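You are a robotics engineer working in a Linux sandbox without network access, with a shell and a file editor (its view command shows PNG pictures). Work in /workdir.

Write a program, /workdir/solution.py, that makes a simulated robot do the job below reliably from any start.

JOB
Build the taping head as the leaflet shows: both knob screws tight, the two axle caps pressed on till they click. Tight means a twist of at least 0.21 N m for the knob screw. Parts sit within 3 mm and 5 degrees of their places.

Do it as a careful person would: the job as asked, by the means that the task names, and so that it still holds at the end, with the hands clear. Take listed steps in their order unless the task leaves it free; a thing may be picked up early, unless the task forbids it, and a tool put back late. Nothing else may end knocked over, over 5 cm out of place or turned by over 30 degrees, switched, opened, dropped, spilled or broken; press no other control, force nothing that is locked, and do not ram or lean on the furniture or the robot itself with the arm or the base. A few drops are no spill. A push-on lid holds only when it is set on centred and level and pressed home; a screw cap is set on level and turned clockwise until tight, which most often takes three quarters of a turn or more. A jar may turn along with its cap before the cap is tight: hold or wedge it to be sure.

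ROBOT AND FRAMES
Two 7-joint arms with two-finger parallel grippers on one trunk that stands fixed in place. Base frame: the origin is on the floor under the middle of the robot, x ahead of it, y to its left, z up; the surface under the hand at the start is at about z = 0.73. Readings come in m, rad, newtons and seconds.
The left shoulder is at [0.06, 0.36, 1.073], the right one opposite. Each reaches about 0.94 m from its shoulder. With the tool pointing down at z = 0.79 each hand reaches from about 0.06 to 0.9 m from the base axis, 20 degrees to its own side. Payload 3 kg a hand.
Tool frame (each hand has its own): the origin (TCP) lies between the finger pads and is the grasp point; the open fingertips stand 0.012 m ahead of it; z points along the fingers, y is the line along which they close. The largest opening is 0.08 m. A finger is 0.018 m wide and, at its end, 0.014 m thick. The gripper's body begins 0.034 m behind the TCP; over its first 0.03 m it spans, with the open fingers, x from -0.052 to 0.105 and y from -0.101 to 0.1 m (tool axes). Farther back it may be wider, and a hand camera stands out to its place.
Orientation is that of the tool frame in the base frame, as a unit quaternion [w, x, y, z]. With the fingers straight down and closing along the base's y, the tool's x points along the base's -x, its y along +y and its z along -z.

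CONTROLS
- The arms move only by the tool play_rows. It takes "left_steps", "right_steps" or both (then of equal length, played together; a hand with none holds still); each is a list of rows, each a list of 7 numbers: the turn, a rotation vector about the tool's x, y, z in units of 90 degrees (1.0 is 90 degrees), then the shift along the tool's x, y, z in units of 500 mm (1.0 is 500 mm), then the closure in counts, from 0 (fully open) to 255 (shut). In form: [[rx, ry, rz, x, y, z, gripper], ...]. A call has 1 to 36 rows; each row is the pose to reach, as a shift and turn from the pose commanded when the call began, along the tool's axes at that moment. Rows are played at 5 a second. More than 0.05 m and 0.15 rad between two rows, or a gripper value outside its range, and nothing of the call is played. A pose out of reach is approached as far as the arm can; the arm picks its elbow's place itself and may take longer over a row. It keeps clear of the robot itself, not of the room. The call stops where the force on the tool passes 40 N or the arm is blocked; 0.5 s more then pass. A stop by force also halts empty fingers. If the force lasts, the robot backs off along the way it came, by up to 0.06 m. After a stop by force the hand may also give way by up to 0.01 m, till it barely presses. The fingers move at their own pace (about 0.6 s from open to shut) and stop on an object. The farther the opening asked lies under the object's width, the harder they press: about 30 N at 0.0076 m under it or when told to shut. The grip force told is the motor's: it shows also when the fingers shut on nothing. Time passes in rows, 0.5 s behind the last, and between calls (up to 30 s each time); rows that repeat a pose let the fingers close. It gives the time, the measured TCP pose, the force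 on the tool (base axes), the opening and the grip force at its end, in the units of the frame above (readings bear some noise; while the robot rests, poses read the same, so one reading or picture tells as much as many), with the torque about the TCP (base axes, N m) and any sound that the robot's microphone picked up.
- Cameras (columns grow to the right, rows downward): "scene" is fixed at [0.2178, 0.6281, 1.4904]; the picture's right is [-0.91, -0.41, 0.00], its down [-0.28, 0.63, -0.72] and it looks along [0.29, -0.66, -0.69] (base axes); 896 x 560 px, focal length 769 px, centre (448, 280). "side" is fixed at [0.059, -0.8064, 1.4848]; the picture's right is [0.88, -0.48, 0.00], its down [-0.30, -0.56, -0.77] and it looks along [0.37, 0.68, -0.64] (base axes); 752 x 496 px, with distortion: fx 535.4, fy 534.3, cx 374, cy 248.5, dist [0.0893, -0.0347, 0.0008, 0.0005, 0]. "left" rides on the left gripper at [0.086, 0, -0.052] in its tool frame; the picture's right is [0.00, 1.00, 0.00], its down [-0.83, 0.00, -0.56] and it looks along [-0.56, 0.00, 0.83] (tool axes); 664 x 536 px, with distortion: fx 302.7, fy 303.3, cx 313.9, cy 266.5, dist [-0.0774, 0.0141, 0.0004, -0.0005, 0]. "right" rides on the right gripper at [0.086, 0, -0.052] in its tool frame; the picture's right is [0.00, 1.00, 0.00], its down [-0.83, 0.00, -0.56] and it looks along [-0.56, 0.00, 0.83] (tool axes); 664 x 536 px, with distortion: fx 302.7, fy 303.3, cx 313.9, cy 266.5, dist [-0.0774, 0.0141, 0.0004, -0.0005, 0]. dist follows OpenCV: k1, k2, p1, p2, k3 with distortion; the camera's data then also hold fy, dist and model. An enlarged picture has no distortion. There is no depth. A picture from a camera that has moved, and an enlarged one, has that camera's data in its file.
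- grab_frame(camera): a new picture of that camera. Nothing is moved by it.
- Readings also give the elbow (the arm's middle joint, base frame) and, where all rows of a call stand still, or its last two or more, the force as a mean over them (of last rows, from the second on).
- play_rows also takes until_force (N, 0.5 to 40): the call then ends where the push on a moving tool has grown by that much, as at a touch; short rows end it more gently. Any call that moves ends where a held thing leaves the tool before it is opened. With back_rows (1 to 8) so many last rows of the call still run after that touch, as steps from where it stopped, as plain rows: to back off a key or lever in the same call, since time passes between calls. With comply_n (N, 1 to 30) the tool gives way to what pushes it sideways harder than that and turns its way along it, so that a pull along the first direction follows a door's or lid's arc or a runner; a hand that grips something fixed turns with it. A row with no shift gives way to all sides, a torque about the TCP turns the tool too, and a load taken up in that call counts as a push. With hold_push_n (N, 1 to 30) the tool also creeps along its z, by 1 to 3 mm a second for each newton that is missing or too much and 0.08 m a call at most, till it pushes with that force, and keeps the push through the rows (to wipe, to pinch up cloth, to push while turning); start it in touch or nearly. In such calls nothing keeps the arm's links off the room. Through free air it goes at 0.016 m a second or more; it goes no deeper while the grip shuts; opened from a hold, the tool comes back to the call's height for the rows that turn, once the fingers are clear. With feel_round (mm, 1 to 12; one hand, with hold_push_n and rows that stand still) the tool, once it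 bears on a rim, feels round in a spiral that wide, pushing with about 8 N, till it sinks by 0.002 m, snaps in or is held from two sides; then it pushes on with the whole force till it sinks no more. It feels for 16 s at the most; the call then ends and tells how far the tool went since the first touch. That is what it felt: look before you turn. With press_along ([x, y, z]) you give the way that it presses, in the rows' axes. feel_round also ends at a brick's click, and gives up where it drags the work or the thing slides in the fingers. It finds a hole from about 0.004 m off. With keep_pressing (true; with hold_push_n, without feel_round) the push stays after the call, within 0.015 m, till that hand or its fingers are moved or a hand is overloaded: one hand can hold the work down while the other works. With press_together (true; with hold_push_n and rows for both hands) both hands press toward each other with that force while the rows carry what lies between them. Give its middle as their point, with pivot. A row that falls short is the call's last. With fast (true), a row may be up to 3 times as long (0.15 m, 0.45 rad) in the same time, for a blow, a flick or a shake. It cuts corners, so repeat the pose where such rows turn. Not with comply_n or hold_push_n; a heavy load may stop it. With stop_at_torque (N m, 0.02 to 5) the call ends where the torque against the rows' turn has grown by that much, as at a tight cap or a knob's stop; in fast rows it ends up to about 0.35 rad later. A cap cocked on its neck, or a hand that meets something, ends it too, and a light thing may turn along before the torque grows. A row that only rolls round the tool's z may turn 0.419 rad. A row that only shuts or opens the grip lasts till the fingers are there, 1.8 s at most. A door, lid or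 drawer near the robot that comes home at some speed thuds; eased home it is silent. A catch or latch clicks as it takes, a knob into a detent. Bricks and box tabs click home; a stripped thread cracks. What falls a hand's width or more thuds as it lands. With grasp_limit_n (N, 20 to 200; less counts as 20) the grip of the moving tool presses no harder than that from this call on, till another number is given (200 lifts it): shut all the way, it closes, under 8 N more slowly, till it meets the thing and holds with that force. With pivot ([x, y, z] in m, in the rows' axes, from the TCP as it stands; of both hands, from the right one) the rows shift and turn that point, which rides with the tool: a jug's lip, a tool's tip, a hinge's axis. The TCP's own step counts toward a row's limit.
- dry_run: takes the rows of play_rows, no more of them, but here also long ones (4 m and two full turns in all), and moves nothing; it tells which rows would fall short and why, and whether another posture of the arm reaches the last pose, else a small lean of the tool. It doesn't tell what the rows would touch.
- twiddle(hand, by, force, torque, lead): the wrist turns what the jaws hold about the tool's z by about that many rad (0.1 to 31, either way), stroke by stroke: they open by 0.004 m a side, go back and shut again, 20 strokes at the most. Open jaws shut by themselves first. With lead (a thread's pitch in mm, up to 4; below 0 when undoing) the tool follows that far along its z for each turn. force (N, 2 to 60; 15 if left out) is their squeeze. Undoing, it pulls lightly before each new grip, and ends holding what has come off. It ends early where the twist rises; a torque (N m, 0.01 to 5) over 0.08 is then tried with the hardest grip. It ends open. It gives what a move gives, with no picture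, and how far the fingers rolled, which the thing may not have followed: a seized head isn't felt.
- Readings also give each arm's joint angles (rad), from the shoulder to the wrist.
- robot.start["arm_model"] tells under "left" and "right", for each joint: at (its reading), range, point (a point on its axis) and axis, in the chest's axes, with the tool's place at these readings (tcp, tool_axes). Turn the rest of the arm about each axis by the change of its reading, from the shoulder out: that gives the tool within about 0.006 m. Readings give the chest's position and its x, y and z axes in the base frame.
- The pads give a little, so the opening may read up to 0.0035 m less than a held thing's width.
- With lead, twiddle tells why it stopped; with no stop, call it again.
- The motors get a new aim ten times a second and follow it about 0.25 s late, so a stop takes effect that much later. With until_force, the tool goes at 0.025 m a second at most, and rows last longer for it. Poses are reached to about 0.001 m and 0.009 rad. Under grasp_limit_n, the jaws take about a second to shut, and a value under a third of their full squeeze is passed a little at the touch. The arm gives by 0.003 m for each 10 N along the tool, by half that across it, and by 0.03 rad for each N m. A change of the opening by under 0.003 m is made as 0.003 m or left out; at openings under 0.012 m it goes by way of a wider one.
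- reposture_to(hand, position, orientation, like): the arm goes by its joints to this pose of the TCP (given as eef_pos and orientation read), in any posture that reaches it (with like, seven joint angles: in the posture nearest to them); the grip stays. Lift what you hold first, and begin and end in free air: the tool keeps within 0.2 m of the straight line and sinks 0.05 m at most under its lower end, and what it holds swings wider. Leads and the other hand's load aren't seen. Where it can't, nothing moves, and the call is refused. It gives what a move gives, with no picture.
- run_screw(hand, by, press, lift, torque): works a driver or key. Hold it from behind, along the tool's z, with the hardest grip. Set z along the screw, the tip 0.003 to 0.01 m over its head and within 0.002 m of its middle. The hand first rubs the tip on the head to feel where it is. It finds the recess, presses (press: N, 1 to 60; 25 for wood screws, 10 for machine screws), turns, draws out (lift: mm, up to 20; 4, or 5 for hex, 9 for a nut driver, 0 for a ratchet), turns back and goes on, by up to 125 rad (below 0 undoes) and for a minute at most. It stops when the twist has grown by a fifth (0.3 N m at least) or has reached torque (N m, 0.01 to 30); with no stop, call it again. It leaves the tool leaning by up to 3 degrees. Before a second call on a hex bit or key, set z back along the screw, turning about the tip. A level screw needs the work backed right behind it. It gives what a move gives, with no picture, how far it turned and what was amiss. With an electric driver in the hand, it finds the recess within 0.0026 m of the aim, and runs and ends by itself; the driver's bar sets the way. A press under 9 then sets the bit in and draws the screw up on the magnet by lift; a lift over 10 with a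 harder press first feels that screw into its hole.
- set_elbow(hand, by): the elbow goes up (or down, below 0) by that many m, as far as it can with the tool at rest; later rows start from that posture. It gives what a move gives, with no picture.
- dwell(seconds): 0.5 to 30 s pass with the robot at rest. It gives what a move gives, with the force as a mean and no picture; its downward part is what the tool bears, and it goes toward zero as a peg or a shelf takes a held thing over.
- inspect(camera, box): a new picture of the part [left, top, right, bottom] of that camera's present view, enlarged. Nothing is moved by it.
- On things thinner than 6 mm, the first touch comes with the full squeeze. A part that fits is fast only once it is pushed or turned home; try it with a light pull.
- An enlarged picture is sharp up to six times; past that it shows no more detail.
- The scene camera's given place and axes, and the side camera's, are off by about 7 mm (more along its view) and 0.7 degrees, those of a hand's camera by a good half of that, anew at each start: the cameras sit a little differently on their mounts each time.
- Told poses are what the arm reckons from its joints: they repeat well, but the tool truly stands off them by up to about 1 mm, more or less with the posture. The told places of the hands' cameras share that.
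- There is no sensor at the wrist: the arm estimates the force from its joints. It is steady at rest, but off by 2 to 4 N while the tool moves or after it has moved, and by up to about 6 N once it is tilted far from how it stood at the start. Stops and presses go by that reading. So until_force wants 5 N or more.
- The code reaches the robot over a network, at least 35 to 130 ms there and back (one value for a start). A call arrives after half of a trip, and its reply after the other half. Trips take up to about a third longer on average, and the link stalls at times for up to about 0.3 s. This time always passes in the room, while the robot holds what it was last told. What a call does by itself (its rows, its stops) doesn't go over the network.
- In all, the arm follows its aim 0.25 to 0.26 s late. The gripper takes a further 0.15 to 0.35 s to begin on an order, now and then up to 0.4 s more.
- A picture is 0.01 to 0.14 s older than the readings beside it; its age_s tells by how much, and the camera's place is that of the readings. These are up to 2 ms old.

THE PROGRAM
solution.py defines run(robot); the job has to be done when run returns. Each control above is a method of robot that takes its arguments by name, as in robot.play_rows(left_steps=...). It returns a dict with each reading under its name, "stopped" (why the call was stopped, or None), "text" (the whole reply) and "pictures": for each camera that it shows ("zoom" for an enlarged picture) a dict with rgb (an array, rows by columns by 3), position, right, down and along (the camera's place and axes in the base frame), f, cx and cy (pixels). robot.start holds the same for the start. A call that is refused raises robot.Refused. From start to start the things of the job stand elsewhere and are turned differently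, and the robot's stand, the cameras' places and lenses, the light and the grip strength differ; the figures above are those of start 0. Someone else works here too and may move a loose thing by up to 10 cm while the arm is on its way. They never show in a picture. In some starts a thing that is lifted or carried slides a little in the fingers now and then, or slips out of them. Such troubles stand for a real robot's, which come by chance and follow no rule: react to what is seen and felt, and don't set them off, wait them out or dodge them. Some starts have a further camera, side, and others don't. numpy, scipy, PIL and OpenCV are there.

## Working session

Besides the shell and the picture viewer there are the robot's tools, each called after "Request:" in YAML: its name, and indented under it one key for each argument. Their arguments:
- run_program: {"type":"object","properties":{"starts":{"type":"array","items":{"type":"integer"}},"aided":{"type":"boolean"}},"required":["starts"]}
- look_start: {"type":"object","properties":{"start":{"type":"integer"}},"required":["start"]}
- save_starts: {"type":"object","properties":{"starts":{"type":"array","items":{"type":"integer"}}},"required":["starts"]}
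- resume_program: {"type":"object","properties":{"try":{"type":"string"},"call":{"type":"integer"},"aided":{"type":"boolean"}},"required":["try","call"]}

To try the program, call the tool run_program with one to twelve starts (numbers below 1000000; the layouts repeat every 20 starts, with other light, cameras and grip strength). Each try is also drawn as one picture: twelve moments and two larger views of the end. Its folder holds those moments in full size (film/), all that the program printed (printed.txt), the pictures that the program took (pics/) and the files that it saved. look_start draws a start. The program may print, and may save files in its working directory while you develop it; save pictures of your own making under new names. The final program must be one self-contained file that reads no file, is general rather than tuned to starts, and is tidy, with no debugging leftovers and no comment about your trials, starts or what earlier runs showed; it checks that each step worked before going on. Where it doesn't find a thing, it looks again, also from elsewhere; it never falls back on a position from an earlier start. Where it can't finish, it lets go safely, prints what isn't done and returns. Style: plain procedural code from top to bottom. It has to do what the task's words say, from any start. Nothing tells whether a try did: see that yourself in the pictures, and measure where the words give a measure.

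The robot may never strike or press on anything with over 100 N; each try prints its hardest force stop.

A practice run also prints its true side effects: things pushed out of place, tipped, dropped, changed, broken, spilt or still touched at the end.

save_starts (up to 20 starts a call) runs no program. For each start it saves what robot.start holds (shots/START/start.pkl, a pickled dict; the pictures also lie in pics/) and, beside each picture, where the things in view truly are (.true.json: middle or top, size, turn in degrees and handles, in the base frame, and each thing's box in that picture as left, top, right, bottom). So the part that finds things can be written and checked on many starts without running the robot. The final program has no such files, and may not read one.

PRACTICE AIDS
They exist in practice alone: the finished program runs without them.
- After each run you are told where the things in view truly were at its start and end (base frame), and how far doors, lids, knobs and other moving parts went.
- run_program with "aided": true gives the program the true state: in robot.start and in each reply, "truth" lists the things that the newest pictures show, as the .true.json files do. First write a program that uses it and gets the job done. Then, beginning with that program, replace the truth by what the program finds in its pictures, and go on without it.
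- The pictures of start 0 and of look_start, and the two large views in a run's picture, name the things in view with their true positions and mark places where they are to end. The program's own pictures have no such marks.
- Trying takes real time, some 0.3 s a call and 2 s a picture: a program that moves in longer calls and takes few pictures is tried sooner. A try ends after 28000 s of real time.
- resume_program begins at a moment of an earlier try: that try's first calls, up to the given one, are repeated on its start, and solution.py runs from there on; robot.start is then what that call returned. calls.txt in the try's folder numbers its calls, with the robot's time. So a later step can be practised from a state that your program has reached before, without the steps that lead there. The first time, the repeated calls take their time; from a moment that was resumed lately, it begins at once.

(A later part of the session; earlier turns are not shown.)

```bash
cd /workdir; sed -n 1420,1780p solution.py
```

```text
    arm = ARMS[hand]
    move(robot, hand, aloft(thing["T"] @ grip, boxes_of(hand), skin_of(thing)[:, 2].max() + 0.006), rest=1)
    feel(robot, hand, thing["T"] @ grip, rest=1)
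    if off_by(hand, thing["T"] @ grip) > 0.003:
        return False
    grip = inv(thing["T"]) @ arm["tool"]
    set_jaws(robot, hand, 0)
    centre = carry(inv(grip), np.array(HOLDS[thing["kind"]][0]) * MM)
    arm["held"], arm["grip"] = thing, grip @ pose([0, centre[1], 0])
    excess = arm["opening"] + JAW_PLAY - opening_for(thing["kind"], arm["grip"])
    return holds(hand) and excess < 0.007 and (excess > -0.007 or not upright(thing["T"]))


def take(robot, hand, thing, grip):
    """Takes a thing by the planned grip and lifts it. Tells whether it is in the hand."""
    tool = thing["T"] @ grip
    set_jaws(robot, hand, opening_for(thing["kind"], grip))
    if not travel(robot, hand, aloft(tool, boxes_of(hand))):
        MISSES.append((hand, tool))
        return False
    lost = gone([look(robot, hand)], middle(thing), 0.25)
    if not lost and is_there(robot, hand, thing):
        over = aloft(thing["T"] @ grip, boxes_of(hand), skin_of(thing)[:, 2].max() + 0.01)
        stopped = move(robot, hand, over, rest=3)["stopped"]
        view = look(robot, hand, skin_of(thing))
        in_place = measure_thing(view, thing, 2) or not shows(view, thing)
        if in_place and not stopped and grasp(robot, hand, thing, grip):
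            rise(robot, hand)
            if holds(hand):
                return True
        let_go(robot, hand)
    look_for(robot, lost or [thing])
    if thing.get("sure") and not lost:
        MISSES.append((hand, tool))
    return False


def best_seat(robot, hand, base, seats):
    """The seat, turned as suits the arm, at which the held thing can be put down."""
    arm = ARMS[hand]
    make_room(robot, hand)
    points = obstacles(without(arm["held"]))
    choices = rated(arm["held"]["kind"], [base @ seat for seat in seats], arm["grip"], points)[hand] if seats else []
    for _ in range(12):
        if not choices:
            break
        if in_reach(robot, hand, visit(arm["held"]["kind"], choices[0][1], arm["grip"])):
            return inv(base) @ choices[0][1]
        choices = unlike(choices)
    return None


def sight(robot, hand, seat, grip):
    """Measures the head with the empty hand from where the plate, which hides it, is to be put on."""
    if travel(robot, hand, raised(head()["T"] @ seat @ grip, 0.07)) and is_there(robot, hand, head()):
        move(robot, hand, raised(head()["T"] @ seat @ grip, 0.05), rest=3)
        if is_there(robot, hand, head()):
            return True
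    look_for(robot, [head()])
    return False


def line_up(robot, hand, host, seat):
    """Brings the held thing to just over its seat, measuring both on the way. Gives the goal, or None.

    A host that does not show from here is looked at with the other hand, which then does for the next try.
    """
    arm, thing = ARMS[hand], ARMS[hand]["held"]
    goal = host["T"] @ seat if host else seat
    if not travel(robot, hand, aloft(goal @ arm["grip"], boxes_of(hand))):
        return None
    mouth = TABLE_Z + MM * {"head": PIN_TOP, "block": BLOCK_TOP, None: 6}[host and host["kind"]]
    just_seen = host and host.pop("sure", False)
    for margin in (0.009, 0.004):
        if not holds(hand):
            return None
        measure_grip(robot, hand)
        if host and thing["kind"] != "plate":
            if not is_there(robot, hand, host) and not just_seen:
                rise(robot, hand)
                look_for(robot, [host])
                return None
            goal = host["T"] @ seat
        lowest_point = carry(goal, MODELS[thing["kind"]]["skin"])[:, 2].min()
        over = goal @ pose((mouth + margin - lowest_point) * goal[2, :3]) @ arm["grip"]
        move(robot, hand, over, rest=3)
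    return goal if holds(hand) and off_by(hand, over) < 0.004 else None


def relative(places, host):
    return [inv(host["T"]) @ place for place in places] if host else places


def lower(robot, hand, goal, hole):
    """Lowers the held thing to the goal, feeling round for the hole if it meets a rim. Tells whether it is there."""
    arm, thing = ARMS[hand], ARMS[hand]["held"]
    out_of_reach = fell_short(feel(robot, hand, goal @ arm["grip"], rest=1))
    for attempt in range(3):
        short = thing["T"][2, 3] - goal[2, 3]
        if not hole or not holds(hand) or out_of_reach or short < 0.003:
            break
        if attempt == 0:
            feel(robot, hand, raised(arm["tool"], -short), 12, rest=1)
        else:
            play(robot, hand, [arm["tool"]], rest=9, hold_push_n=12, feel_round=3,
                 press_along=(-UP @ arm["tool"][:3, :3]).tolist())
    return holds(hand) and thing["T"][2, 3] < goal[2, 3] + (0.003 if hole else 0.015)


def put(robot, hand, host, seats):
    """Brings the held thing to one of the seats, on the host or else on the table. Gives its pose, or None."""
    for _ in range(3):
        seat = best_seat(robot, hand, host["T"] if host else np.eye(4), seats) if holds(hand) else None
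        if seat is None:
            break
        goal = line_up(robot, hand, host, seat)
        if goal is None:
            continue
        if lower(robot, hand, goal, bool(host)):
            return goal
        if holds(hand):
            rise(robot, hand)
            if host and ARMS[hand]["held"]["kind"] == "plate":
                look_for(robot, [host])
    return None


def leave(robot, hand, place):
    """Lets the held thing go at its place, or after it has slipped out, and sees where it is."""
    thing = ARMS[hand]["held"]
    let_go(robot, hand)
    if place is not None:
        thing["T"] = place
    if place is None or abs(tilt_of(place) - as_it_rests(thing)) > 3 or not is_there(robot, hand, thing, 8):
        look_for(robot, [thing])


def set_aside(robot, hand):
    """Puts down what the hand holds, wherever there is room; if the arm can get nowhere, right where it is."""
    thing, place = ARMS[hand]["held"], None
    for block in things("block") if thing["kind"] == "screw" else []:
        place = put(robot, hand, block, relative(block_holes(), block))
    for tilt, *_ in sorted(RESTS[thing["kind"]], key=lambda rest: abs(rest[0] - tilt_of(thing["T"]))):
        if place is None and holds(hand):
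            place = put(robot, hand, None, free_places(thing, tilt))
    if place is None and holds(hand):
        feel(robot, hand, raised(ARMS[hand]["tool"], TABLE_Z - skin_of(thing)[:, 2].min()))
    leave(robot, hand, place)


def steer_head(robot, ways, opening):
    """Takes hold of the head, leads it along the easiest of these ways of the tool, and sees where it is then."""
    points = obstacles(without(head()))
    ways = [way for way in ways if all(room_cost(tool, hand_boxes(opening), points) < np.inf for tool in way)]
    for hand, way in sorted(itertools.product(HANDS, ways), key=lambda choice: arm_cost(*choice).max()):
        make_room(robot, hand)
        set_jaws(robot, hand, opening)
        above = raised(way[0], 0.05)
        if in_reach(robot, hand, [above, way[0], way[len(way) // 2], way[-1]]) and travel(robot, hand, above):
            if not feel(robot, hand, way[0], rest=1)["stopped"]:
                set_jaws(robot, hand, 0)
                play(robot, hand, list(way), rest=2)
                set_jaws(robot, hand, opening)
                head()["T"] = way[-1] @ inv(way[0]) @ head()["T"]
            rise(robot, hand)
            if not is_there(robot, hand, head(), 8):
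                look_for(robot, [head()])
            return


def tip_frame(robot):
    """Tips the frame by a pin, to each side in turn, so that a part that has fallen in slides off the deck.

    Tells whether that could be tried.
    """
    if not things("head") or is_covered() or any(map(holds, HANDS)) or head().get("tips") == 6:
        return False
    head()["tips"] = head().get("tips", 0) + 1
    pin, side = (CHUTE_PINS[1], 1) if head()["tips"] % 2 else (GUIDE_PINS[1], -1)
    edge = head()["T"] @ pose([0, side * 0.063, 0.002])
    angles = [*range(0, 27, 3), *[27] * 8, *range(24, -1, -3)]
    arc = np.array([edge @ pose(rotation=turn("x", -side * a * DEG)) @ inv(edge) for a in angles])
    holds_on_pin = [pose(np.array([*pin, PIN_TOP - 2]) * MM, pointing(yaw * DEG)) for yaw in (90, -90)]
    steer_head(robot, [arc @ head()["T"] @ hold for hold in holds_on_pin], 0.02)
    return True


def shift_head(robot, thing):
    """Lifts the head, once a screw holds its plate, a little away from a part that it shuts in.

    Tells whether that could be tried; it is done once at the most.
    """
    if len(things("screw")) == KIT["screw"] or head().get("shifted"):
        return False
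    shell, neighbours = MODELS["head"]["skin"], obstacles(without(head()))
    bounds, beyond = np.array([[shell.min(0), shell.max(0)]]), obstacles(without(head(), thing))
    shifts = [shift for shift in circle(0.028, 0, sides=12)
              if clearance(pose(shift) @ head()["T"], bounds, neighbours) > 0.005]
    costs = [cost_to_take(thing, np.vstack([beyond, skin_of(head()) + shift])) for shift in shifts]
    if min(costs, default=np.inf) == np.inf:
        return False
    head()["shifted"] = True
    hop = [(0, 0), (0, 4), (0, 8), (0.3, 8), (0.7, 8), (1, 8), (1, 6), (1, 3), (1, 0)]
    track = np.array([pose(share * shifts[np.argmin(costs)] + height * MM * UP) for share, height in hop])
    holds_on_handle = [pose(np.array([*HANDLE, PLATE_TOP + 20]) * MM, pointing(yaw * DEG)) for yaw in (0, 180)]
    steer_head(robot, [track @ head()["T"] @ hold for hold in holds_on_handle], 0.03)
    return True


# ----------------------------------------------------------------- the job

# The leaflet's steps: the part, its seat on the frame, and how far over that the hand stops.
STEPS = [("lower bush", (*PRESS_PIN, 12.7), 42), ("press", (*PRESS_PIN, 17.7), 1),
         ("upper bush", (*PRESS_PIN, 61.7), 3), *[("guide", (*pin, 12.7), 1) for pin in GUIDE_PINS],
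         ("wiper", (*WIPER_PIN, 12.7), 1), ("chute", (-2, -46, 12.3), 1),
         *[("sleeve", (*post, 12.5), 1) for post in POSTS], ("plate", (0, 0, 80.3), 0.5),
         *[("screw", (*post, 73.4), 4) for post in POSTS],
         *[("cap", (*pin, 86), 4) for pin in (PRESS_PIN, WIPER_PIN)]]
TORQUE, LEAST_TORQUE, PITCH = 0.34, 0.28, 1.25


def turn_in(robot, hand, angle, torques):
    """Turns the screw by the angle, once for each torque. Tells whether the twist came up."""
    for torque in torques:
        why = read_arms(robot.twiddle(hand=hand, by=angle, torque=torque, lead=PITCH))["stopped"] or ""
        slipped = re.search(r"about ([0-9.]+) N m", why)
        if "torque asked for" in why or (slipped and float(slipped[1]) >= LEAST_TORQUE):
            return True
    return False


def tighten(robot, hand):
    """Turns the screw in until the twist comes up, and then follows that up. Tells whether it is tight."""
    if not turn_in(robot, hand, 31, [TORQUE] * 3) and not turn_in(robot, hand, 4, [LEAST_TORQUE] * 3):
        return False
    turn_in(robot, hand, 2, [TORQUE] * 3)
    return True


def click_on(robot, hand):
    """Presses the cap down. Tells whether it was heard to snap on."""
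    feel(robot, hand, raised(ARMS[hand]["tool"], -0.014), 28)
    return any("snap" in sound or "click" in sound for sound in SOUNDS)


FASTENERS = {"screw": tighten, "cap": click_on}


def gap_over(robot, hand, thing, seat):
    """How far over its seat the picture shows the part, or None if it is not there."""
    thing["T"] = head()["T"] @ seat
    is_there(robot, hand, head())
    thing["T"] = place = head()["T"] @ seat
    heights = np.arange(0, (PIN_TOP + 4) * MM - seat[2, 3], 0.004)
    for some in (heights[:1], heights):
        view = look(robot, hand, np.vstack([skin_of(thing), skin_of(thing) + some[-1] * UP]))
        T, share = clearest(fit(thing["kind"], raised(place, height), [view], (0.7, 0.7, 3, 0.5, 0.5, 1), 2.5,
                                without(thing)) for height in some)
        if share > (0.8 if some is not heights else 0.6):
            return T[2, 3] - place[2, 3]
    return None


def finish(robot, hand, thing, grip, seat, stop):
    """Fastens a part that has been lowered on to the head, lets go and checks it. Tells whether it is on."""
    kind = thing["kind"]
    seat = seat @ pose(rotation=turn("z", heading((inv(head()["T"]) @ thing["T"])[:, 0]) * (kind in ROUND)))
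    fast = kind not in FASTENERS
    for _ in range(3):
        if holds(hand) and kind in FASTENERS:
            fast = FASTENERS[kind](robot, hand)
        let_go(robot, hand)
        gap = gap_over(robot, hand, thing, seat)
        if gap is None:
            return False
        if fast and gap < max(0.002, stop - 0.004):
            return True
        thing["T"] = head()["T"] @ raised(seat, gap)
        grip = aloft(grip, hand_boxes(FULL_OPENING)[[0, 3]], HOLDS[kind][1] * MM)
        set_jaws(robot, hand, opening_for(kind, grip))
        if grasp(robot, hand, thing, grip) and kind not in FASTENERS:
            feel(robot, hand, head()["T"] @ raised(seat, stop) @ ARMS[hand]["grip"], 20)
    let_go(robot, hand)
    raise Trouble(f"the {NAMES[kind]} does not go home")


def fit_part(robot, kind, place, stop):
    """One step of the leaflet."""
    seat = pose(np.array(place) * MM)
    for _ in range(10):
        thing, hand, tool, goals, host = next_move(robot, kind, raised(seat, stop * MM))
        grip, seats = inv(thing["T"]) @ tool, relative(goals, host)
        if kind == "plate" and host and not sight(robot, hand, seat, grip):
            continue
        if not take(robot, hand, thing, grip):
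            continue
        SOUNDS.clear()
        place = put(robot, hand, host, seats)
        over_seat = host is head() and norm((inv(head()["T"] @ seat) @ thing["T"])[:2, 3]) < 0.01
        if place is None and holds(hand):
            set_aside(robot, hand)
        elif not over_seat:
            leave(robot, hand, place)
        elif finish(robot, hand, thing, grip, seat, stop * MM):
            MODELS["head"] = joined(MODELS["head"], MODELS[kind], seat[:3, 3])
            THINGS[:] = without(thing)
            for other in THINGS:
                other["sure"] = False
            return
        else:
            look_for(robot, [thing])
    raise Trouble(f"the {NAMES[kind]} could not be fitted")


def fetch_early(robot):
    """Moves away the small parts that would be shut in once the head has been built up."""
    built = MODELS["head"]
    for kind, place, _ in STEPS:
        built = joined(built, MODELS[kind], np.array(place) * MM)
    with_margin = carry(head()["T"], built["skin"] * [1.06, 1.11, 1])
    points = np.vstack([with_margin, obstacles(things("easel") + things("block"))])
    for thing in 2 * (things("cap") + things("screw")):
        if not (thing["kind"] == "screw" and upright(thing["T"])) and cost_to_take(thing, points) > 4:
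            plan = choose(robot, [thing], free_places(thing, as_it_rests(thing)))
            if plan and take(robot, plan[1], thing, inv(thing["T"]) @ plan[2]):
                set_aside(robot, plan[1])


def withdraw(robot, hand):
    """Gets the hand empty and out of the way."""
    try:
        if holds(hand):
            set_aside(robot, hand)
        park(robot, hand)
    except (Trouble, robot.Refused) as trouble:
        print(f"The {hand} hand is not clear: {trouble}")


def run(robot):
    set_up(robot)
    done = 0
    try:
        take_stock(robot)
        fetch_early(robot)
        for step in STEPS:
            fit_part(robot, *step)
            done += 1
    except (Trouble, robot.Refused) as trouble:
        print(f"Stopped: {trouble}.")
        print("Not fitted:", ", ".join(NAMES[kind] for kind, _, _ in STEPS[done:]))
    for hand in HANDS:
        withdraw(robot, hand)
```

```bash
cd /workdir; ls runs/036_start171/pics | grep png | tail -70 | tr '\n' ' '; echo; awk '$3=="s"' runs/036_start171/calls.txt | sed -n 250,419p | awk '{printf "%s:%s:%s ", $1,$2,$4}'; cat dev/ov.py; cat dev/w.py
```

```text
210_left.png 213_left.png 216_left.png 221_right.png 225_right.png 228_right.png 231_right.png 237_zoom.png 243_left.png 244_zoom.png 246_zoom.png 255_zoom.png 256_zoom.png 258_zoom.png 259_zoom.png 265_zoom.png 266_zoom.png 272_left.png 273_zoom.png 275_zoom.png 284_zoom.png 285_zoom.png 287_zoom.png 288_zoom.png 293_zoom.png 294_zoom.png 300_left.png 301_zoom.png 304_zoom.png 312_zoom.png 313_zoom.png 315_zoom.png 316_zoom.png 322_zoom.png 323_zoom.png 329_left.png 330_zoom.png 332_zoom.png 341_zoom.png 342_zoom.png 344_zoom.png 345_zoom.png 350_zoom.png 351_zoom.png 357_left.png 358_zoom.png 360_zoom.png 371_zoom.png 372_zoom.png 373_zoom.png 376_left.png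 380_left.png 383_left.png 386_zoom.png 399_zoom.png 402_right.png 406_right.png 409_right.png 412_zoom.png 423_zoom.png 426_right.png 429_right.png 432_right.png 436_zoom.png 442_right.png 443_zoom.png 445_zoom.png 453_zoom.png 455_zoom.png 461_zoom.png 
250:358.7:inspect 251:358.8:inspect 252:360.5:play_rows 253:360.5:inspect 254:360.6:inspect 255:362.1:play_rows 256:365.3:play_rows 257:366.2:play_rows 258:368.4:play_rows 259:368.5:inspect 260:368.6:inspect 261:369.7:dry_run 262:369.8:dry_run 263:370.9:play_rows 264:371.0:dry_run 265:373.8:play_rows 266:373.9:grab_frame 267:374.1:inspect 268:375.9:play_rows 269:376.0:inspect 270:377.0:play_rows 271:379.5:play_rows 272:380.7:play_rows 273:384.1:play_rows 274:384.2:dry_run 275:384.3:dry_run 276:387.4:play_rows 277:387.5:inspect 278:387.6:inspect 279:389.3:play_rows 280:389.4:inspect 281:389.4:inspect 282:391.1:play_rows 283:397.7:play_rows 284:398.7:play_rows 285:401.1:play_rows 286:401.1:inspect 287:401.3:inspect 288:402.2:dry_run 289:402.3:dry_run 290:403.1:play_rows 291:403.1:dry_run 292:406.9:play_rows 293:407.0:grab_frame 294:407.1:inspect 295:408.9:play_rows 296:409.0:inspect 297:410.0:play_rows 298:412.8:play_rows 299:414.0:play_rows 300:417.3:play_rows 301:417.4:dry_run 302:417.5:dry_run 303:421.1:play_rows 304:421.2:inspect 305:421.2:inspect 306:422.9:play_rows 307:423.0:inspect 308:423.1:inspect 309:424.6:play_rows 310:431.2:play_rows 311:432.2:play_rows 312:434.6:play_rows 313:434.6:inspect 314:434.9:inspect 315:435.4:dry_run 316:435.5:dry_run 317:436.2:play_rows 318:436.3:dry_run 319:440.3:play_rows 320:440.4:grab_frame 321:440.5:inspect 322:442.3:play_rows 323:442.4:inspect 324:443.4:play_rows 325:445.9:play_rows 326:447.1:play_rows 327:450.5:play_rows 328:450.6:dry_run 329:450.7:dry_run 330:454.1:play_rows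 331:455.3:play_rows 332:456.7:play_rows 333:456.8:inspect 334:457.0:inspect 335:457.1:inspect 336:457.8:dry_run 337:462.4:play_rows 338:462.4:grab_frame 339:462.5:dry_run 340:467.1:play_rows 341:467.2:grab_frame 342:467.3:dry_run 343:471.9:play_rows 344:471.9:grab_frame 345:477.2:dry_run 346:481.8:play_rows 347:481.9:inspect 348:484.6:dry_run 349:490.6:play_rows 350:491.8:play_rows 351:491.8:dry_run 352:491.9:dry_run 353:496.9:play_rows 354:501.1:play_rows 355:502.2:play_rows 356:508.4:play_rows 357:509.4:play_rows 358:511.6:play_rows 359:511.6:inspect 360:511.9:dry_run 361:514.5:play_rows 362:514.5:grab_frame 363:514.6:dry_run 364:519.2:play_rows 365:519.3:grab_frame 366:519.4:dry_run 367:523.9:play_rows 368:524.0:grab_frame 369:530.0:dry_run 370:534.6:play_rows 371:534.6:inspect 372:538.1:play_rows 373:538.1:dry_run 374:538.2:dry_run 375:542.0:play_rows 376:546.2:play_rows 377:547.4:play_rows 378:553.5:play_rows 379:554.5:play_rows 380:556.5:play_rows 381:556.6:inspect 382:556.8:dry_run 383:559.4:play_rows 384:559.5:grab_frame 385:559.6:dry_run 386:564.2:play_rows 387:564.3:grab_frame 388:564.4:dry_run 389:569.0:play_rows 390:569.0:grab_frame 391:574.8:dry_run 392:579.5:play_rows 393:579.7:inspect 394:583.5:dry_run 395:583.5:dry_run 396:584.7:play_rows 397:584.8:dry_run 398:588.4:play_rows 399:588.4:grab_frame 400:588.6:inspect 401:590.4:play_rows 402:590.4:inspect 403:591.5:play_rows 404:594.2:play_rows 405:595.9:play_rows 406:599.3:play_rows 407:599.5:dry_run 408:599.6:dry_run 409:604.4:play_rows 410:604.4:inspect 411:606.8:play_rows 412:606.9:inspect 413:608.3:play_rows 414:609.9:play_rows 415:611.1:play_rows 416:613.8:play_rows 417:613.9:inspect 418:616.5:dry_run 419:623.1:play_rows import sys,cv2,numpy as np
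def crop(f,size=420):
    im=cv2.imread(f); m=(im[:,:,0]>200)&(im[:,:,1]<90)&(im[:,:,2]>200)
    ys,xs=np.nonzero(m)
    if len(xs)<5: return cv2.resize(im,(size,size))
    cx,cy=(xs.min()+xs.max())//2,(ys.min()+ys.max())//2; h=int(max(np.ptp(xs),np.ptp(ys))*0.62)+8
    im=cv2.copyMakeBorder(im,h,h,h,h,cv2.BORDER_CONSTANT)
    return cv2.resize(im[cy:cy+2*h,cx:cx+2*h],(size,size),interpolation=cv2.INTER_CUBIC)
ims=[crop(f) for f in sys.argv[1:]]; c=min(3,len(ims))
while len(ims)%c: ims.append(ims[0]*0)
cv2.imwrite('/workdir/dev/v.png',np.vstack([np.hstack(ims[i:i+c]) for i in range(0,len(ims),c)]))

# ---- development wrapper
import pickle, time, sys, functools, traceback, os
np.set_printoptions(precision=4, suppress=True, linewidth=200)
DEV = {"calls": 0, "t": 0, "depth": 0, "pics": 0, "truth": []}
RESUME = None
STOP_AFTER = None
MAX_CALLS = 900
KINDS = {'head frame':'head','spacer sleeve':'sleeve','guide roller':'guide','wiper roller':'wiper','press roller':'press','flanged bush':'bush','tape chute':'chute','cover plate':'plate','knob screw':'screw','axle cap':'cap'}
_print = print
_log = open("log.txt", "w")
def say(*a):
    _print(f"[{DEV['calls']} {DEV['t']:.0f}s]" + " " * DEV["depth"], *a, file=_log, flush=True)
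class Proxy:
    def __init__(self, robot):
        self.r, self.start, self.Refused = robot, robot.start, robot.Refused
    def __getattr__(self, name):
        def call(**k):
            DEV["calls"] += 1
            if DEV["calls"] > MAX_CALLS: raise RuntimeError("too many calls")
            try: reply = getattr(self.r, name)(**k)
            except self.r.Refused as e:
                say("REFUSED", name, str(e)[:300]); raise
            DEV["t"] = reply.get("time", DEV["t"])
            if name in ("inspect", "grab_frame"): DEV["pic"] = list(reply["pictures"].values())[0]
            if reply.get("truth"): DEV["truth"] = reply["truth"]
            lines = [l for l in reply["text"].split("\n") if l and not l.startswith(("stops so far", "left_", "right_", "chest", "time", "left joints", "right joints"))]
            h = k.get("hand") or ("left" if "left_steps" in k else "right")
            if name == "dry_run":
                if "every row is in reach" not in reply["text"]: say("dry", h, reply["text"][:160].replace("\n", " "))
            elif name not in ("inspect", "grab_frame") and (name != "play_rows" or reply["stopped"] or len(k) > 1 or "ound" in reply["text"] or "out of reach" in reply["text"] or "hear" in reply["text"]):
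                say(name, {a: b for a, b in k.items() if not a.endswith("steps")}, "|", " / ".join(lines)[:600], "| F", reply[h + "_wrist_force"], "M", reply[h + "_moment"], "gap", reply[h + "_finger_gap"], "z", reply[h + "_eef_pos"][2])
            return reply
        return call
def brief(a):
    if isinstance(a, dict) and "kind" in a: return f"{a['kind']}@{middle(a).round(3)}"
    if isinstance(a, np.ndarray) and a.shape == (4, 4): return f"{a[:3,3].round(4)}y{heading(a[:2,1])/DEG-90:.0f}t{lean(a)/DEG:.1f}"
    if isinstance(a, (list, tuple)): return "(" + ", ".join(brief(x) for x in a[:5]) + ")"
    if isinstance(a, dict): return "{}"
    if isinstance(a, Proxy): return ""
    return str(a)
def traced(name, enter=True):
    f = globals()[name]
    def g(*a, **k):
        if enter: say(">", name, *[brief(x) for x in a])
        DEV["depth"] += 1; t0 = time.process_time()
        try: r = f(*a, **k)
        finally: DEV["depth"] -= 1
        say("<", name, "=", brief(r), f"cpu{time.process_time()-t0:.1f}")
        return r
    globals()[name] = g
_fit = fit
def overlay(view, kind, T, others, name):
    im = np.clip(view["image"][:, :, ::-1], 0, 255).astype(np.uint8).copy()
    e = visible_edges(kind, T, view, others)
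    for u, v in project(view, carry(T, e[:, :3])): cv2.circle(im, (int(u * 16), int(v * 16)), 14, (255, 0, 255), -1, cv2.LINE_AA, 4)
    cv2.imwrite(name, im, [cv2.IMWRITE_JPEG_QUALITY, 80])
    return len(e)
def fit(kind, start, views, freedom, reach, others=(), axes=np.eye(3)):
    T, share = _fit(kind, start, views, freedom, reach, others, axes)
    who = sys._getframe(1).f_code.co_name
    if who not in ("<genexpr>", "<listcomp>", "measure_grip", "calibrate", "find", "find_easel") and (who != "gone" or share < 0.55) or who == "<genexpr>" and sys._getframe(4).f_code.co_name == "gap_over" and start[2, 3] < sys._getframe(4).f_locals["place"][2, 3] + 1e-4:
        m = MODELS[kind]["middle"]
        d = (carry(T, m) - carry(start, m)) @ axes / MM
        r = Rotation.from_matrix(axes.T @ T[:3, :3] @ start[:3, :3].T @ axes).as_rotvec() / DEG
        n = overlay(views[0], kind, T, others, f"o{DEV['calls']:04d}_{kind.replace(' ', '')}.jpg")
        say(f"fit {who.replace('<genexpr>', 'seated')} {kind} share {share:.2f} n{n} d{d.round(1)} r{r.round(1)}")
    return T, share
for _n in ("take", "put", "look_for", "set_aside", "leave", "take_stock", "tighten", "click_on", "tip_frame", "shift_head"): traced(_n)
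for _n in ("next_move", "calibrate", "gap_over", "finish", "line_up", "grasp", "confirmed"): traced(_n, False)
DROPS = {}
_clearest = clearest
def clearest(fits):
    r = _clearest(fits)
    if sys._getframe(1).f_code.co_name == "measure_thing": say(f"  MULTI {r[1]:.2f} d{((r[0][:3,3]-sys._getframe(1).f_locals['thing']['T'][:3,3])/MM).round(1)}")
    return r
_measure_grip = measure_grip
def measure_grip(robot, hand):
    arm = ARMS[hand]; thing = arm["held"]; before = thing["T"]; m = MODELS[thing["kind"]]["middle"]
    _measure_grip(robot, hand)
    axes = arm["tool"][:3, :3]
    d = (carry(thing["T"], m) - carry(before, m)) @ axes / MM
    r = Rotation.from_matrix(axes.T @ thing["T"][:3, :3] @ before[:3, :3].T @ axes).as_rotvec() / DEG
    near = [t for t in DEV["truth"] if norm(np.array(t["centre"]) - middle(thing)) < 0.03 and KINDS.get(t["name"], "?") in thing["kind"]]
    tr = f"TRUE d{((np.array(near[0]['centre']) - middle(thing)) @ axes / MM).round(1)} tilt {near[0]['tilt']} vs {tilt_of(thing['T']):.1f}" if near else ""
    share = support(thing["kind"], thing["T"], [DEV["view"]])
    n = overlay(DEV["view"], thing["kind"], thing["T"], (), f"o{DEV['calls']:04d}_{thing['kind'].replace(' ', '')}.jpg")
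    say(f"fit grip {thing['kind']} share {share:.2f} n{n} d{d.round(1)} r{r.round(1)}", tr)
_look = look
def look(*a, **k):
    DEV["view"] = _look(*a, **k); return DEV["view"]
_take = take
def take(robot, hand, thing, grip):
    r = _take(robot, hand, thing, grip)
    drop = DROPS.pop(DEV.get("step"), None) if r else None
    if isinstance(drop, float):
        arm = ARMS[hand]; make_room(robot, hand)
        goal = head()["T"] @ pose(np.array(STEPS[DEV["step"]][1]) * MM)
        T = arm["tool"].copy(); T[:2, 3] += drop * (goal[:2, 3] - thing["T"][:2, 3])
        way = between(arm["tool"], T, 0.03); rows = rows_for(hand, way + [T] * 3)
        for row in rows[-5:]: row[6] = max(0, int(255 * (1 - (arm["opening"] + 0.02) / 0.08)))
        read_arms(robot.play_rows(**{hand + "_steps": rows[-36:]})); arm["closure"] = rows[-1][6]
        say("FORCED DROP", thing["kind"]); let_go(robot, hand); look_for(robot, [thing]); return False
    if drop:
        arm = ARMS[hand]; tilt, height = drop
        T = arm["tool"] @ pose(rotation=turn("y", tilt * DEG))
        move(robot, hand, aloft(T, boxes_of(hand)))
        T = raised(T, TABLE_Z + height - lowest(T, boxes_of(hand)))
        feel(robot, hand, T)
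        say("FORCED DROP", thing["kind"]); set_jaws(robot, hand, arm["opening"] + 0.02); let_go(robot, hand); look_for(robot, [thing]); return False
    return r
OFFSETS = {}
_line_up = line_up
def line_up(robot, hand, host, seat):
    goal = _line_up(robot, hand, host, seat)
    if goal is not None: say("residual", ((ARMS[hand]["held"]["T"][:3, 3] - goal[:3, 3]) / MM).round(1))
    o = OFFSETS.pop(DEV.get("step"), None) if goal is not None and host is head() else None
    if o:
        S = pose([o[0] * MM, o[1] * MM, 0]); move(robot, hand, S @ ARMS[hand]["tool"], rest=3); goal = S @ goal; say("OFFSET", o)
    return goal
_lower = lower
def lower(robot, hand, goal, hole):
    r = _lower(robot, hand, goal, hole); say("lowered", r, ((ARMS[hand]["held"]["T"][:3, 3] - goal[:3, 3]) / MM).round(1)); return r
_travel = travel
def travel(robot, hand, target):
    r = _travel(robot, hand, target)
    if not r: say("travel FAILED", hand, brief(target), "at", brief(ARMS[hand]["tool"]))
    return r
_find = find
def find(kind, *a, **k):
    r = _find(kind, *a, **k)
    if DEV.get("step") is not None:
        pickle.dump((kind, [{q: v[q] for q in v if q != "hsv"} for v in a[0][:3]], a[1:], ARMS, MODELS["head"], DEV["truth"]), open(f"find{DEV['calls']}.pkl", "wb"))
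    say("find", kind, [f"{middle(t).round(3)} {t['share']:.2f}/{t['score']:.2f} t{tilt_of(t['T']):.0f}" for t in r[:5]])
    if DEV.get("step") is not None: say("   truly", [(t["centre"], t["tilt"]) for t in DEV["truth"] if KINDS.get(t["name"], "?") in kind])
    return r
_fit_part = fit_part
def fit_part(robot, kind, place, drop):
    i = STEPS.index((kind, place, drop))
    if RESUME and i < RESUME[1]: return
    if STOP_AFTER is not None and i > STOP_AFTER: return
    pickle.dump((ARMS, THINGS, TABLE, MODELS["head"], DEV["calls"]), open(f"state{i}.pkl", "wb"))
    say(f"===== step {i} {kind}"); DEV["step"] = i
    try: _fit_part(robot, kind, place, drop)
    except Trouble:
        pickle.dump((ARMS, THINGS, TABLE, MODELS["head"], DEV["calls"]), open("state99.pkl", "wb")); raise
_run, _set_up, _take_stock = run, set_up, take_stock
def set_up(robot):
    if not RESUME: return _set_up(robot)
    a, t, tb, MODELS["head"], DEV["calls"] = pickle.load(open(f"/workdir/runs/{RESUME[0]}/state{RESUME[1]}.pkl", "rb"))
    ARMS.update(a); THINGS[:] = t; TABLE.update(tb)
_fetch_early = fetch_early
def fetch_early(robot):
    if not RESUME: _fetch_early(robot)
def take_stock(robot):
    if not RESUME: _take_stock(robot)
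def run(robot):
    try: _run(Proxy(robot))
    except Exception:
        say(traceback.format_exc()); _print(traceback.format_exc()[-700:])
    say("end")
DROPSETS = []
_su = set_up
def set_up(robot):
    if DROPSETS:
        DROPS.update(DROPSETS[int(sum(robot.start["left_joint angles"]) * 1000) % len(DROPSETS)]); say("DROPS", DROPS)
    _su(robot)
RANDOM_DROPS = 0
_su2 = set_up
def set_up(robot):
    if RANDOM_DROPS:
        g = np.random.default_rng(int(robot.start["pictures"]["left"]["rgb"].sum()) % 100000)
        steps = set(g.choice(15, RANDOM_DROPS, replace=False).tolist()) | ({10} if g.random() < 0.5 else set())
        for i in steps: DROPS[i] = float(round(g.uniform(0.2, 0.9), 2)) if g.random() < 0.55 or i == 10 else (float(g.choice([0, 0, 15, -15])), round(g.uniform(0.03, 0.13), 3))
        say("DROPS", DROPS)
    _su2(robot)
LATE_DROPS = 0
_su3 = set_up
def set_up(robot):
    if LATE_DROPS:
        g = np.random.default_rng(int(robot.start["pictures"]["left"]["rgb"].sum()) % 100000)
        steps = set((8 + g.choice(7, LATE_DROPS, replace=False)).tolist()) | {int(g.choice([4, 5])), int(g.choice([12, 14]))}
        for i in steps: DROPS[i] = float(round(g.uniform(0.3, 1.0), 2)) if g.random() < 0.7 else (float(g.choice([0, 0, 15, -15])), round(g.uniform(0.03, 0.13), 3))
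        say("DROPS", DROPS)
    _su3(robot)
FORCE = False
_grips_for = grips_for
def grips_for(kind, T, askew=False):
    g = _grips_for(kind, T, askew)
    return [x for x in g if abs(x[0, 1]) > 0.9] if FORCE and kind == "chute" and upright(T) and DEV.get("step") == 7 else g
_fp2 = fit_part
def fit_part(robot, kind, place, drop):
    if FORCE and STEPS.index((kind, place, drop)) == 12: shift_head(robot, things("cap")[0])
    _fp2(robot, kind, place, drop)
```

```bash
cd /workdir/runs/036_start171/pics; python - <<'E'
import cv2,numpy as np
fs="357_left 360_zoom 371_zoom 372_zoom 376_left 380_left 386_zoom 399_zoom 402_right 412_zoom 426_right 436_zoom".split()
ims=[cv2.putText(cv2.resize(cv2.imread(f+'.png'),(400,323)),f,(5,20),0,0.7,(0,255,255),2) for f in fs]
cv2.imwrite('/workdir/dev/v.png',np.vstack([np.hstack(ims[i:i+4]) for i in range(0,12,4)]))
E
```

```text
(no output)
```

View /workdir/dev/v.png

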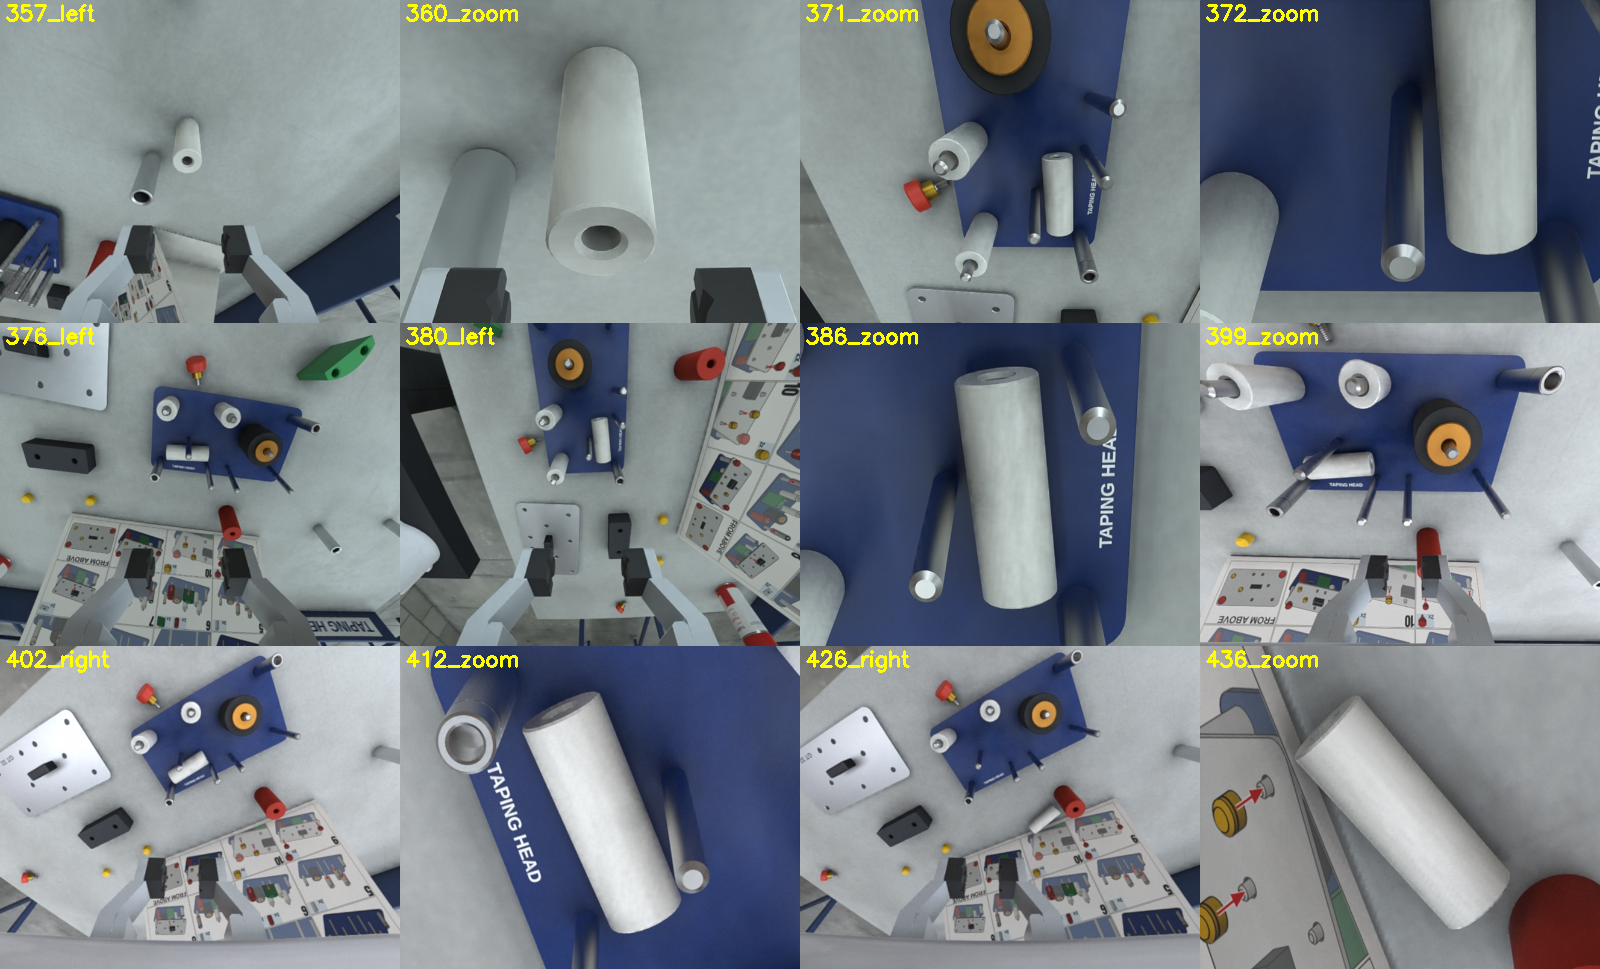

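```bash
cd /workdir/dev; cat t24.py; cat ed.py; cat sum.py; ls ../runs | tail -60 | tr '\n' ' '; ls ../runs/020_start*/state5.pkl ../runs/018_start*/state5.pkl 2>/dev/null | wc -l; df -h /workdir | tail -1; cat ../runs/036_start171/pics/436_zoom.json | head -c 600
```

```text
from t20 import *
KINDS = {'head frame':'head','spacer sleeve':'sleeve','guide roller':'guide','wiper roller':'wiper','press roller':'press','flanged bush':'bush','tape chute':'chute','cover plate':'plate','knob screw':'screw','axle cap':'cap'}
runs=sorted(os.path.basename(d) for p in sys.argv[2:] for d in glob.glob(f'/workdir/runs/{p}*'))[int(sys.argv[1])::2]
for run in runs:
    try: V=stock(run)
    except Exception as e: print(run,'ERR',e); continue
    tr=truth(int(run.split('start')[1])); out=[]
    for kind,count in KIT.items():
        c=find(kind,V,THINGS); ch=[]; doubts=0
        for t in c:
            if len(ch)==count: break
            if any(norm(middle(t)-middle(o))<0.015 for o in without(head())+ch): continue
            d=min([norm(np.array(x['centre'])[:2]-middle(t)[:2]) for x in tr if KINDS.get(x['name'],'?') in kind],default=0)
            if d>0.012:
                out.append(f"FALSE {kind} {t['share']:.2f}/{t['score']:.2f} d{d:.3f}"); continue
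            if t['score']<1.15: out.append(f"doubt {kind} {t['share']:.2f}/{t['score']:.2f}")
            ch.append(t)
        if len(ch)<count: out.append(f'MISSING {kind}')
        THINGS.extend(ch)
    print(run,len(V),out,flush=True)
def sub(f,a,b):
    p='/workdir/src/'+f if f[0].isdigit() else '/workdir/dev/'+f; s=open(p).read(); assert s.count(a)==1,(f,a[:60],s.count(a)); open(p,'w').write(s.replace(a,b))
def func(f,name,new):
    p='/workdir/src/'+f; s=open(p).read(); i=s.index(f'def {name}('); j=s.find('\n\n\n',i)
    j=len(s)-1 if j<0 else j
    open(p,'w').write(s[:i]+new.strip('\n')+s[j:] if new else s[:i-3]+s[j:])
import sys,glob,re
for d in sorted(sum((glob.glob(f'/workdir/runs/{a}*') for a in sys.argv[1:]),[])):
    L=open(d+'/log.txt').read().split('\n'); print('#####',d.split('/')[-1],L[-2][:40], '|', open(d+'/printed.txt').read().strip().replace('\n',' / ')[:200])
    step=''; n=0; L=[re.sub(r'\{.hold_push_n[^}]*\}|/ stopped in row 10.*measured one','hold_push',l) for l in L]
    for l in L:
        l=re.sub(r'the force on the tool changed by as much as was asked; the commanded pose now lies on the row.s line, as far along as the tool got','force',l)
        if '=====' in l: step=l.split('step ')[1]; continue
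        m=re.search(r'share ([0-9.]+) n\d+ d\[([^]]*)\] r\[([^]]*)\]',l); show=False
        if m:
            sh=float(m[1]); dd=max(abs(float(x)) for x in m[2].split()); rr=[abs(float(x)) for x in m[3].split()]
            show= sh<0.7 or dd>(4 if 'measure_thing' in l else 1.8) or max(rr[:2])>2
            if 'gone' in l: show=sh<0.35
        elif re.search(r'hold_push|> take .*(cap|screw)' if not step else r'hold_push|40 N|= False|put = None|gap_over = None|FORCED|MULTI|out of reach|FAILED|REFUSED|look_for  |tip_frame  |set_aside  |Error|File |dry |reposture',l): show=True
        elif 'find' in l and step: show=True
        elif 'stopped' in l and 'twiddle' not in l and not ('screw' in step and 'force |' in l): show=True
        elif 'twiddle' in l and 'stopped' in l and 'torque asked' not in l: show=True
        elif 'heard' in l and 'snap' not in l: show=True
        if show:
            n+=1
            if n<=int(__import__('os').environ.get('N',25)): print(' ',step,'|',re.sub(r'\s+',' ',l)[:230])
    if n>25: print('  ...',n)
025_start117 025_start118 025_start119 025_start120 025_start121 025_start122 025_start123 025_start124 026_start125 026_start126 026_start127 026_start128 026_start129 026_start130 026_start131 026_start132 026_start133 026_start134 026_start135 026_start142 027_start126 028_start135 029_start135 030_start135 031_start135 032_start135 033_start135 034_start136 034_start137 034_start138 034_start139 034_start140 034_start141 034_start143 034_start144 034_start146 034_start150 034_start157 034_start159 035_start145 035_start147 035_start148 035_start149 035_start151 035_start152 035_start153 035_start159 036_start160 036_start161 036_start162 036_start163 036_start164 036_start165 036_start166 036_start167 036_start168 036_start169 036_start170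 036_start171 x135 24
/dev/vda        252G   21G   61G  26% /
{"position": [0.6519, -0.1596, 1.0325], "right": [-0.9362, 0.3515, 0.0028], "down": [0.2923, 0.7739, 0.5618], "along": [0.1954, 0.5267, -0.8273], "f": 1775.6, "cx": 382.2, "cy": 808.8, "age_s": 0.04}
```

```bash
cd /workdir/dev; cat t20.py; cat build.py; ls ../runs/018_start* -d | tr '\n' ' '; ls ../runs/020_start* -d | tr '\n' ' '; ls ../runs/020_start*/ | head -30 | tr '\n' ' '
```

```text
from h import *
def stock(run):
    ARMS.clear(); THINGS.clear(); MODELS['head']=MODELS['frame']
    for h in HANDS: ARMS[h]={'mount':CAMERA_ON_TOOL,'held':None}
    files=sorted(glob.glob(f'/workdir/runs/{run}/pics/*.png'))
    V=[v for v in pics(run,1,36)][:8]
    THINGS.extend(find_easel(V)); THINGS.extend(find('head',V,THINGS)[:1])
    Z=[v for v in pics(run,V[-1]['n']+1,90,'right') if v['n']>V[-1]['n']]
    calibrate('right',head(),Z[:5]); calibrate('left',head(),[dict(z,hand='left') for z in Z[5:10]])
    return V
if __name__=='__main__':
    V=stock('022_start94')
    for k in ('block','plate','press','wiper','chute'): THINGS.append(find(k,V,THINGS)[0])
    THINGS.extend(find('sleeve',V,THINGS)[:2])
    for m,st in guesses('guide',RESTS['guide'][0],V,TABLE_Z,TABLE_AREA,THINGS,14): print(round(m,2),st[0][:3,3])
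    p=np.array([0.451,0.114,0.78]); ims=[]
    for v in V:
        u=project(v,p); print(u, covered(np.array([[0.451,0.114,0.795]]),v,THINGS))
        im=np.clip(v['image'][:,:,::-1],0,255).astype(np.uint8)
        if 0<u[0]<664 and 0<u[1]<536: ims.append(cv2.resize(cv2.getRectSubPix(im,(110,110),tuple(map(float,u))),None,fx=3,fy=3,interpolation=cv2.INTER_CUBIC))
    print(fit('guide',pose([0.451,0.114,0.73]),best_views(V,p),(8,8,1,.1,.1,20),6,THINGS)[1])
    sheet(ims,4)
import sys,glob
core=''.join(open(f).read() for f in sorted(glob.glob('/workdir/src/*.py')))
open('/workdir/dev/core.py','w').write(core)
extra=''.join('\n'+(open('/workdir/dev/'+f).read() if f.endswith('.py') else f+'\n') for f in sys.argv[1:])
open('/workdir/solution.py','w').write(core+extra)
../runs/018_start49 ../runs/018_start50 ../runs/018_start51 ../runs/018_start52 ../runs/018_start53 ../runs/018_start54 ../runs/018_start55 ../runs/018_start56 ../runs/018_start57 ../runs/018_start58 ../runs/018_start59 ../runs/018_start60 ../runs/020_start61 ../runs/020_start62 ../runs/020_start63 ../runs/020_start64 ../runs/020_start65 ../runs/020_start66 ../runs/020_start67 ../runs/020_start68 ../runs/020_start70 ../runs/020_start72 ../runs/020_start79 ../runs/020_start80 ../runs/020_start61/: calls.txt film film.png log.txt o0064_guide.jpg o0071_lowerbush.jpg o0073_lowerbush.jpg o0081_lowerbush.jpg o0082_head.jpg o0084_lowerbush.jpg o0085_head.jpg o0090_head.jpg o0091_lowerbush.jpg o0098_press.jpg o0100_press.jpg o0108_press.jpg o0109_head.jpg o0111_press.jpg o0112_head.jpg o0117_head.jpg o0118_press.jpg o0125_upperbush.jpg o0127_upperbush.jpg o0135_upperbush.jpg o0136_head.jpg o0138_upperbush.jpg o0139_head.jpg o0144_head.jpg o0145_upperbush.jpg 
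```

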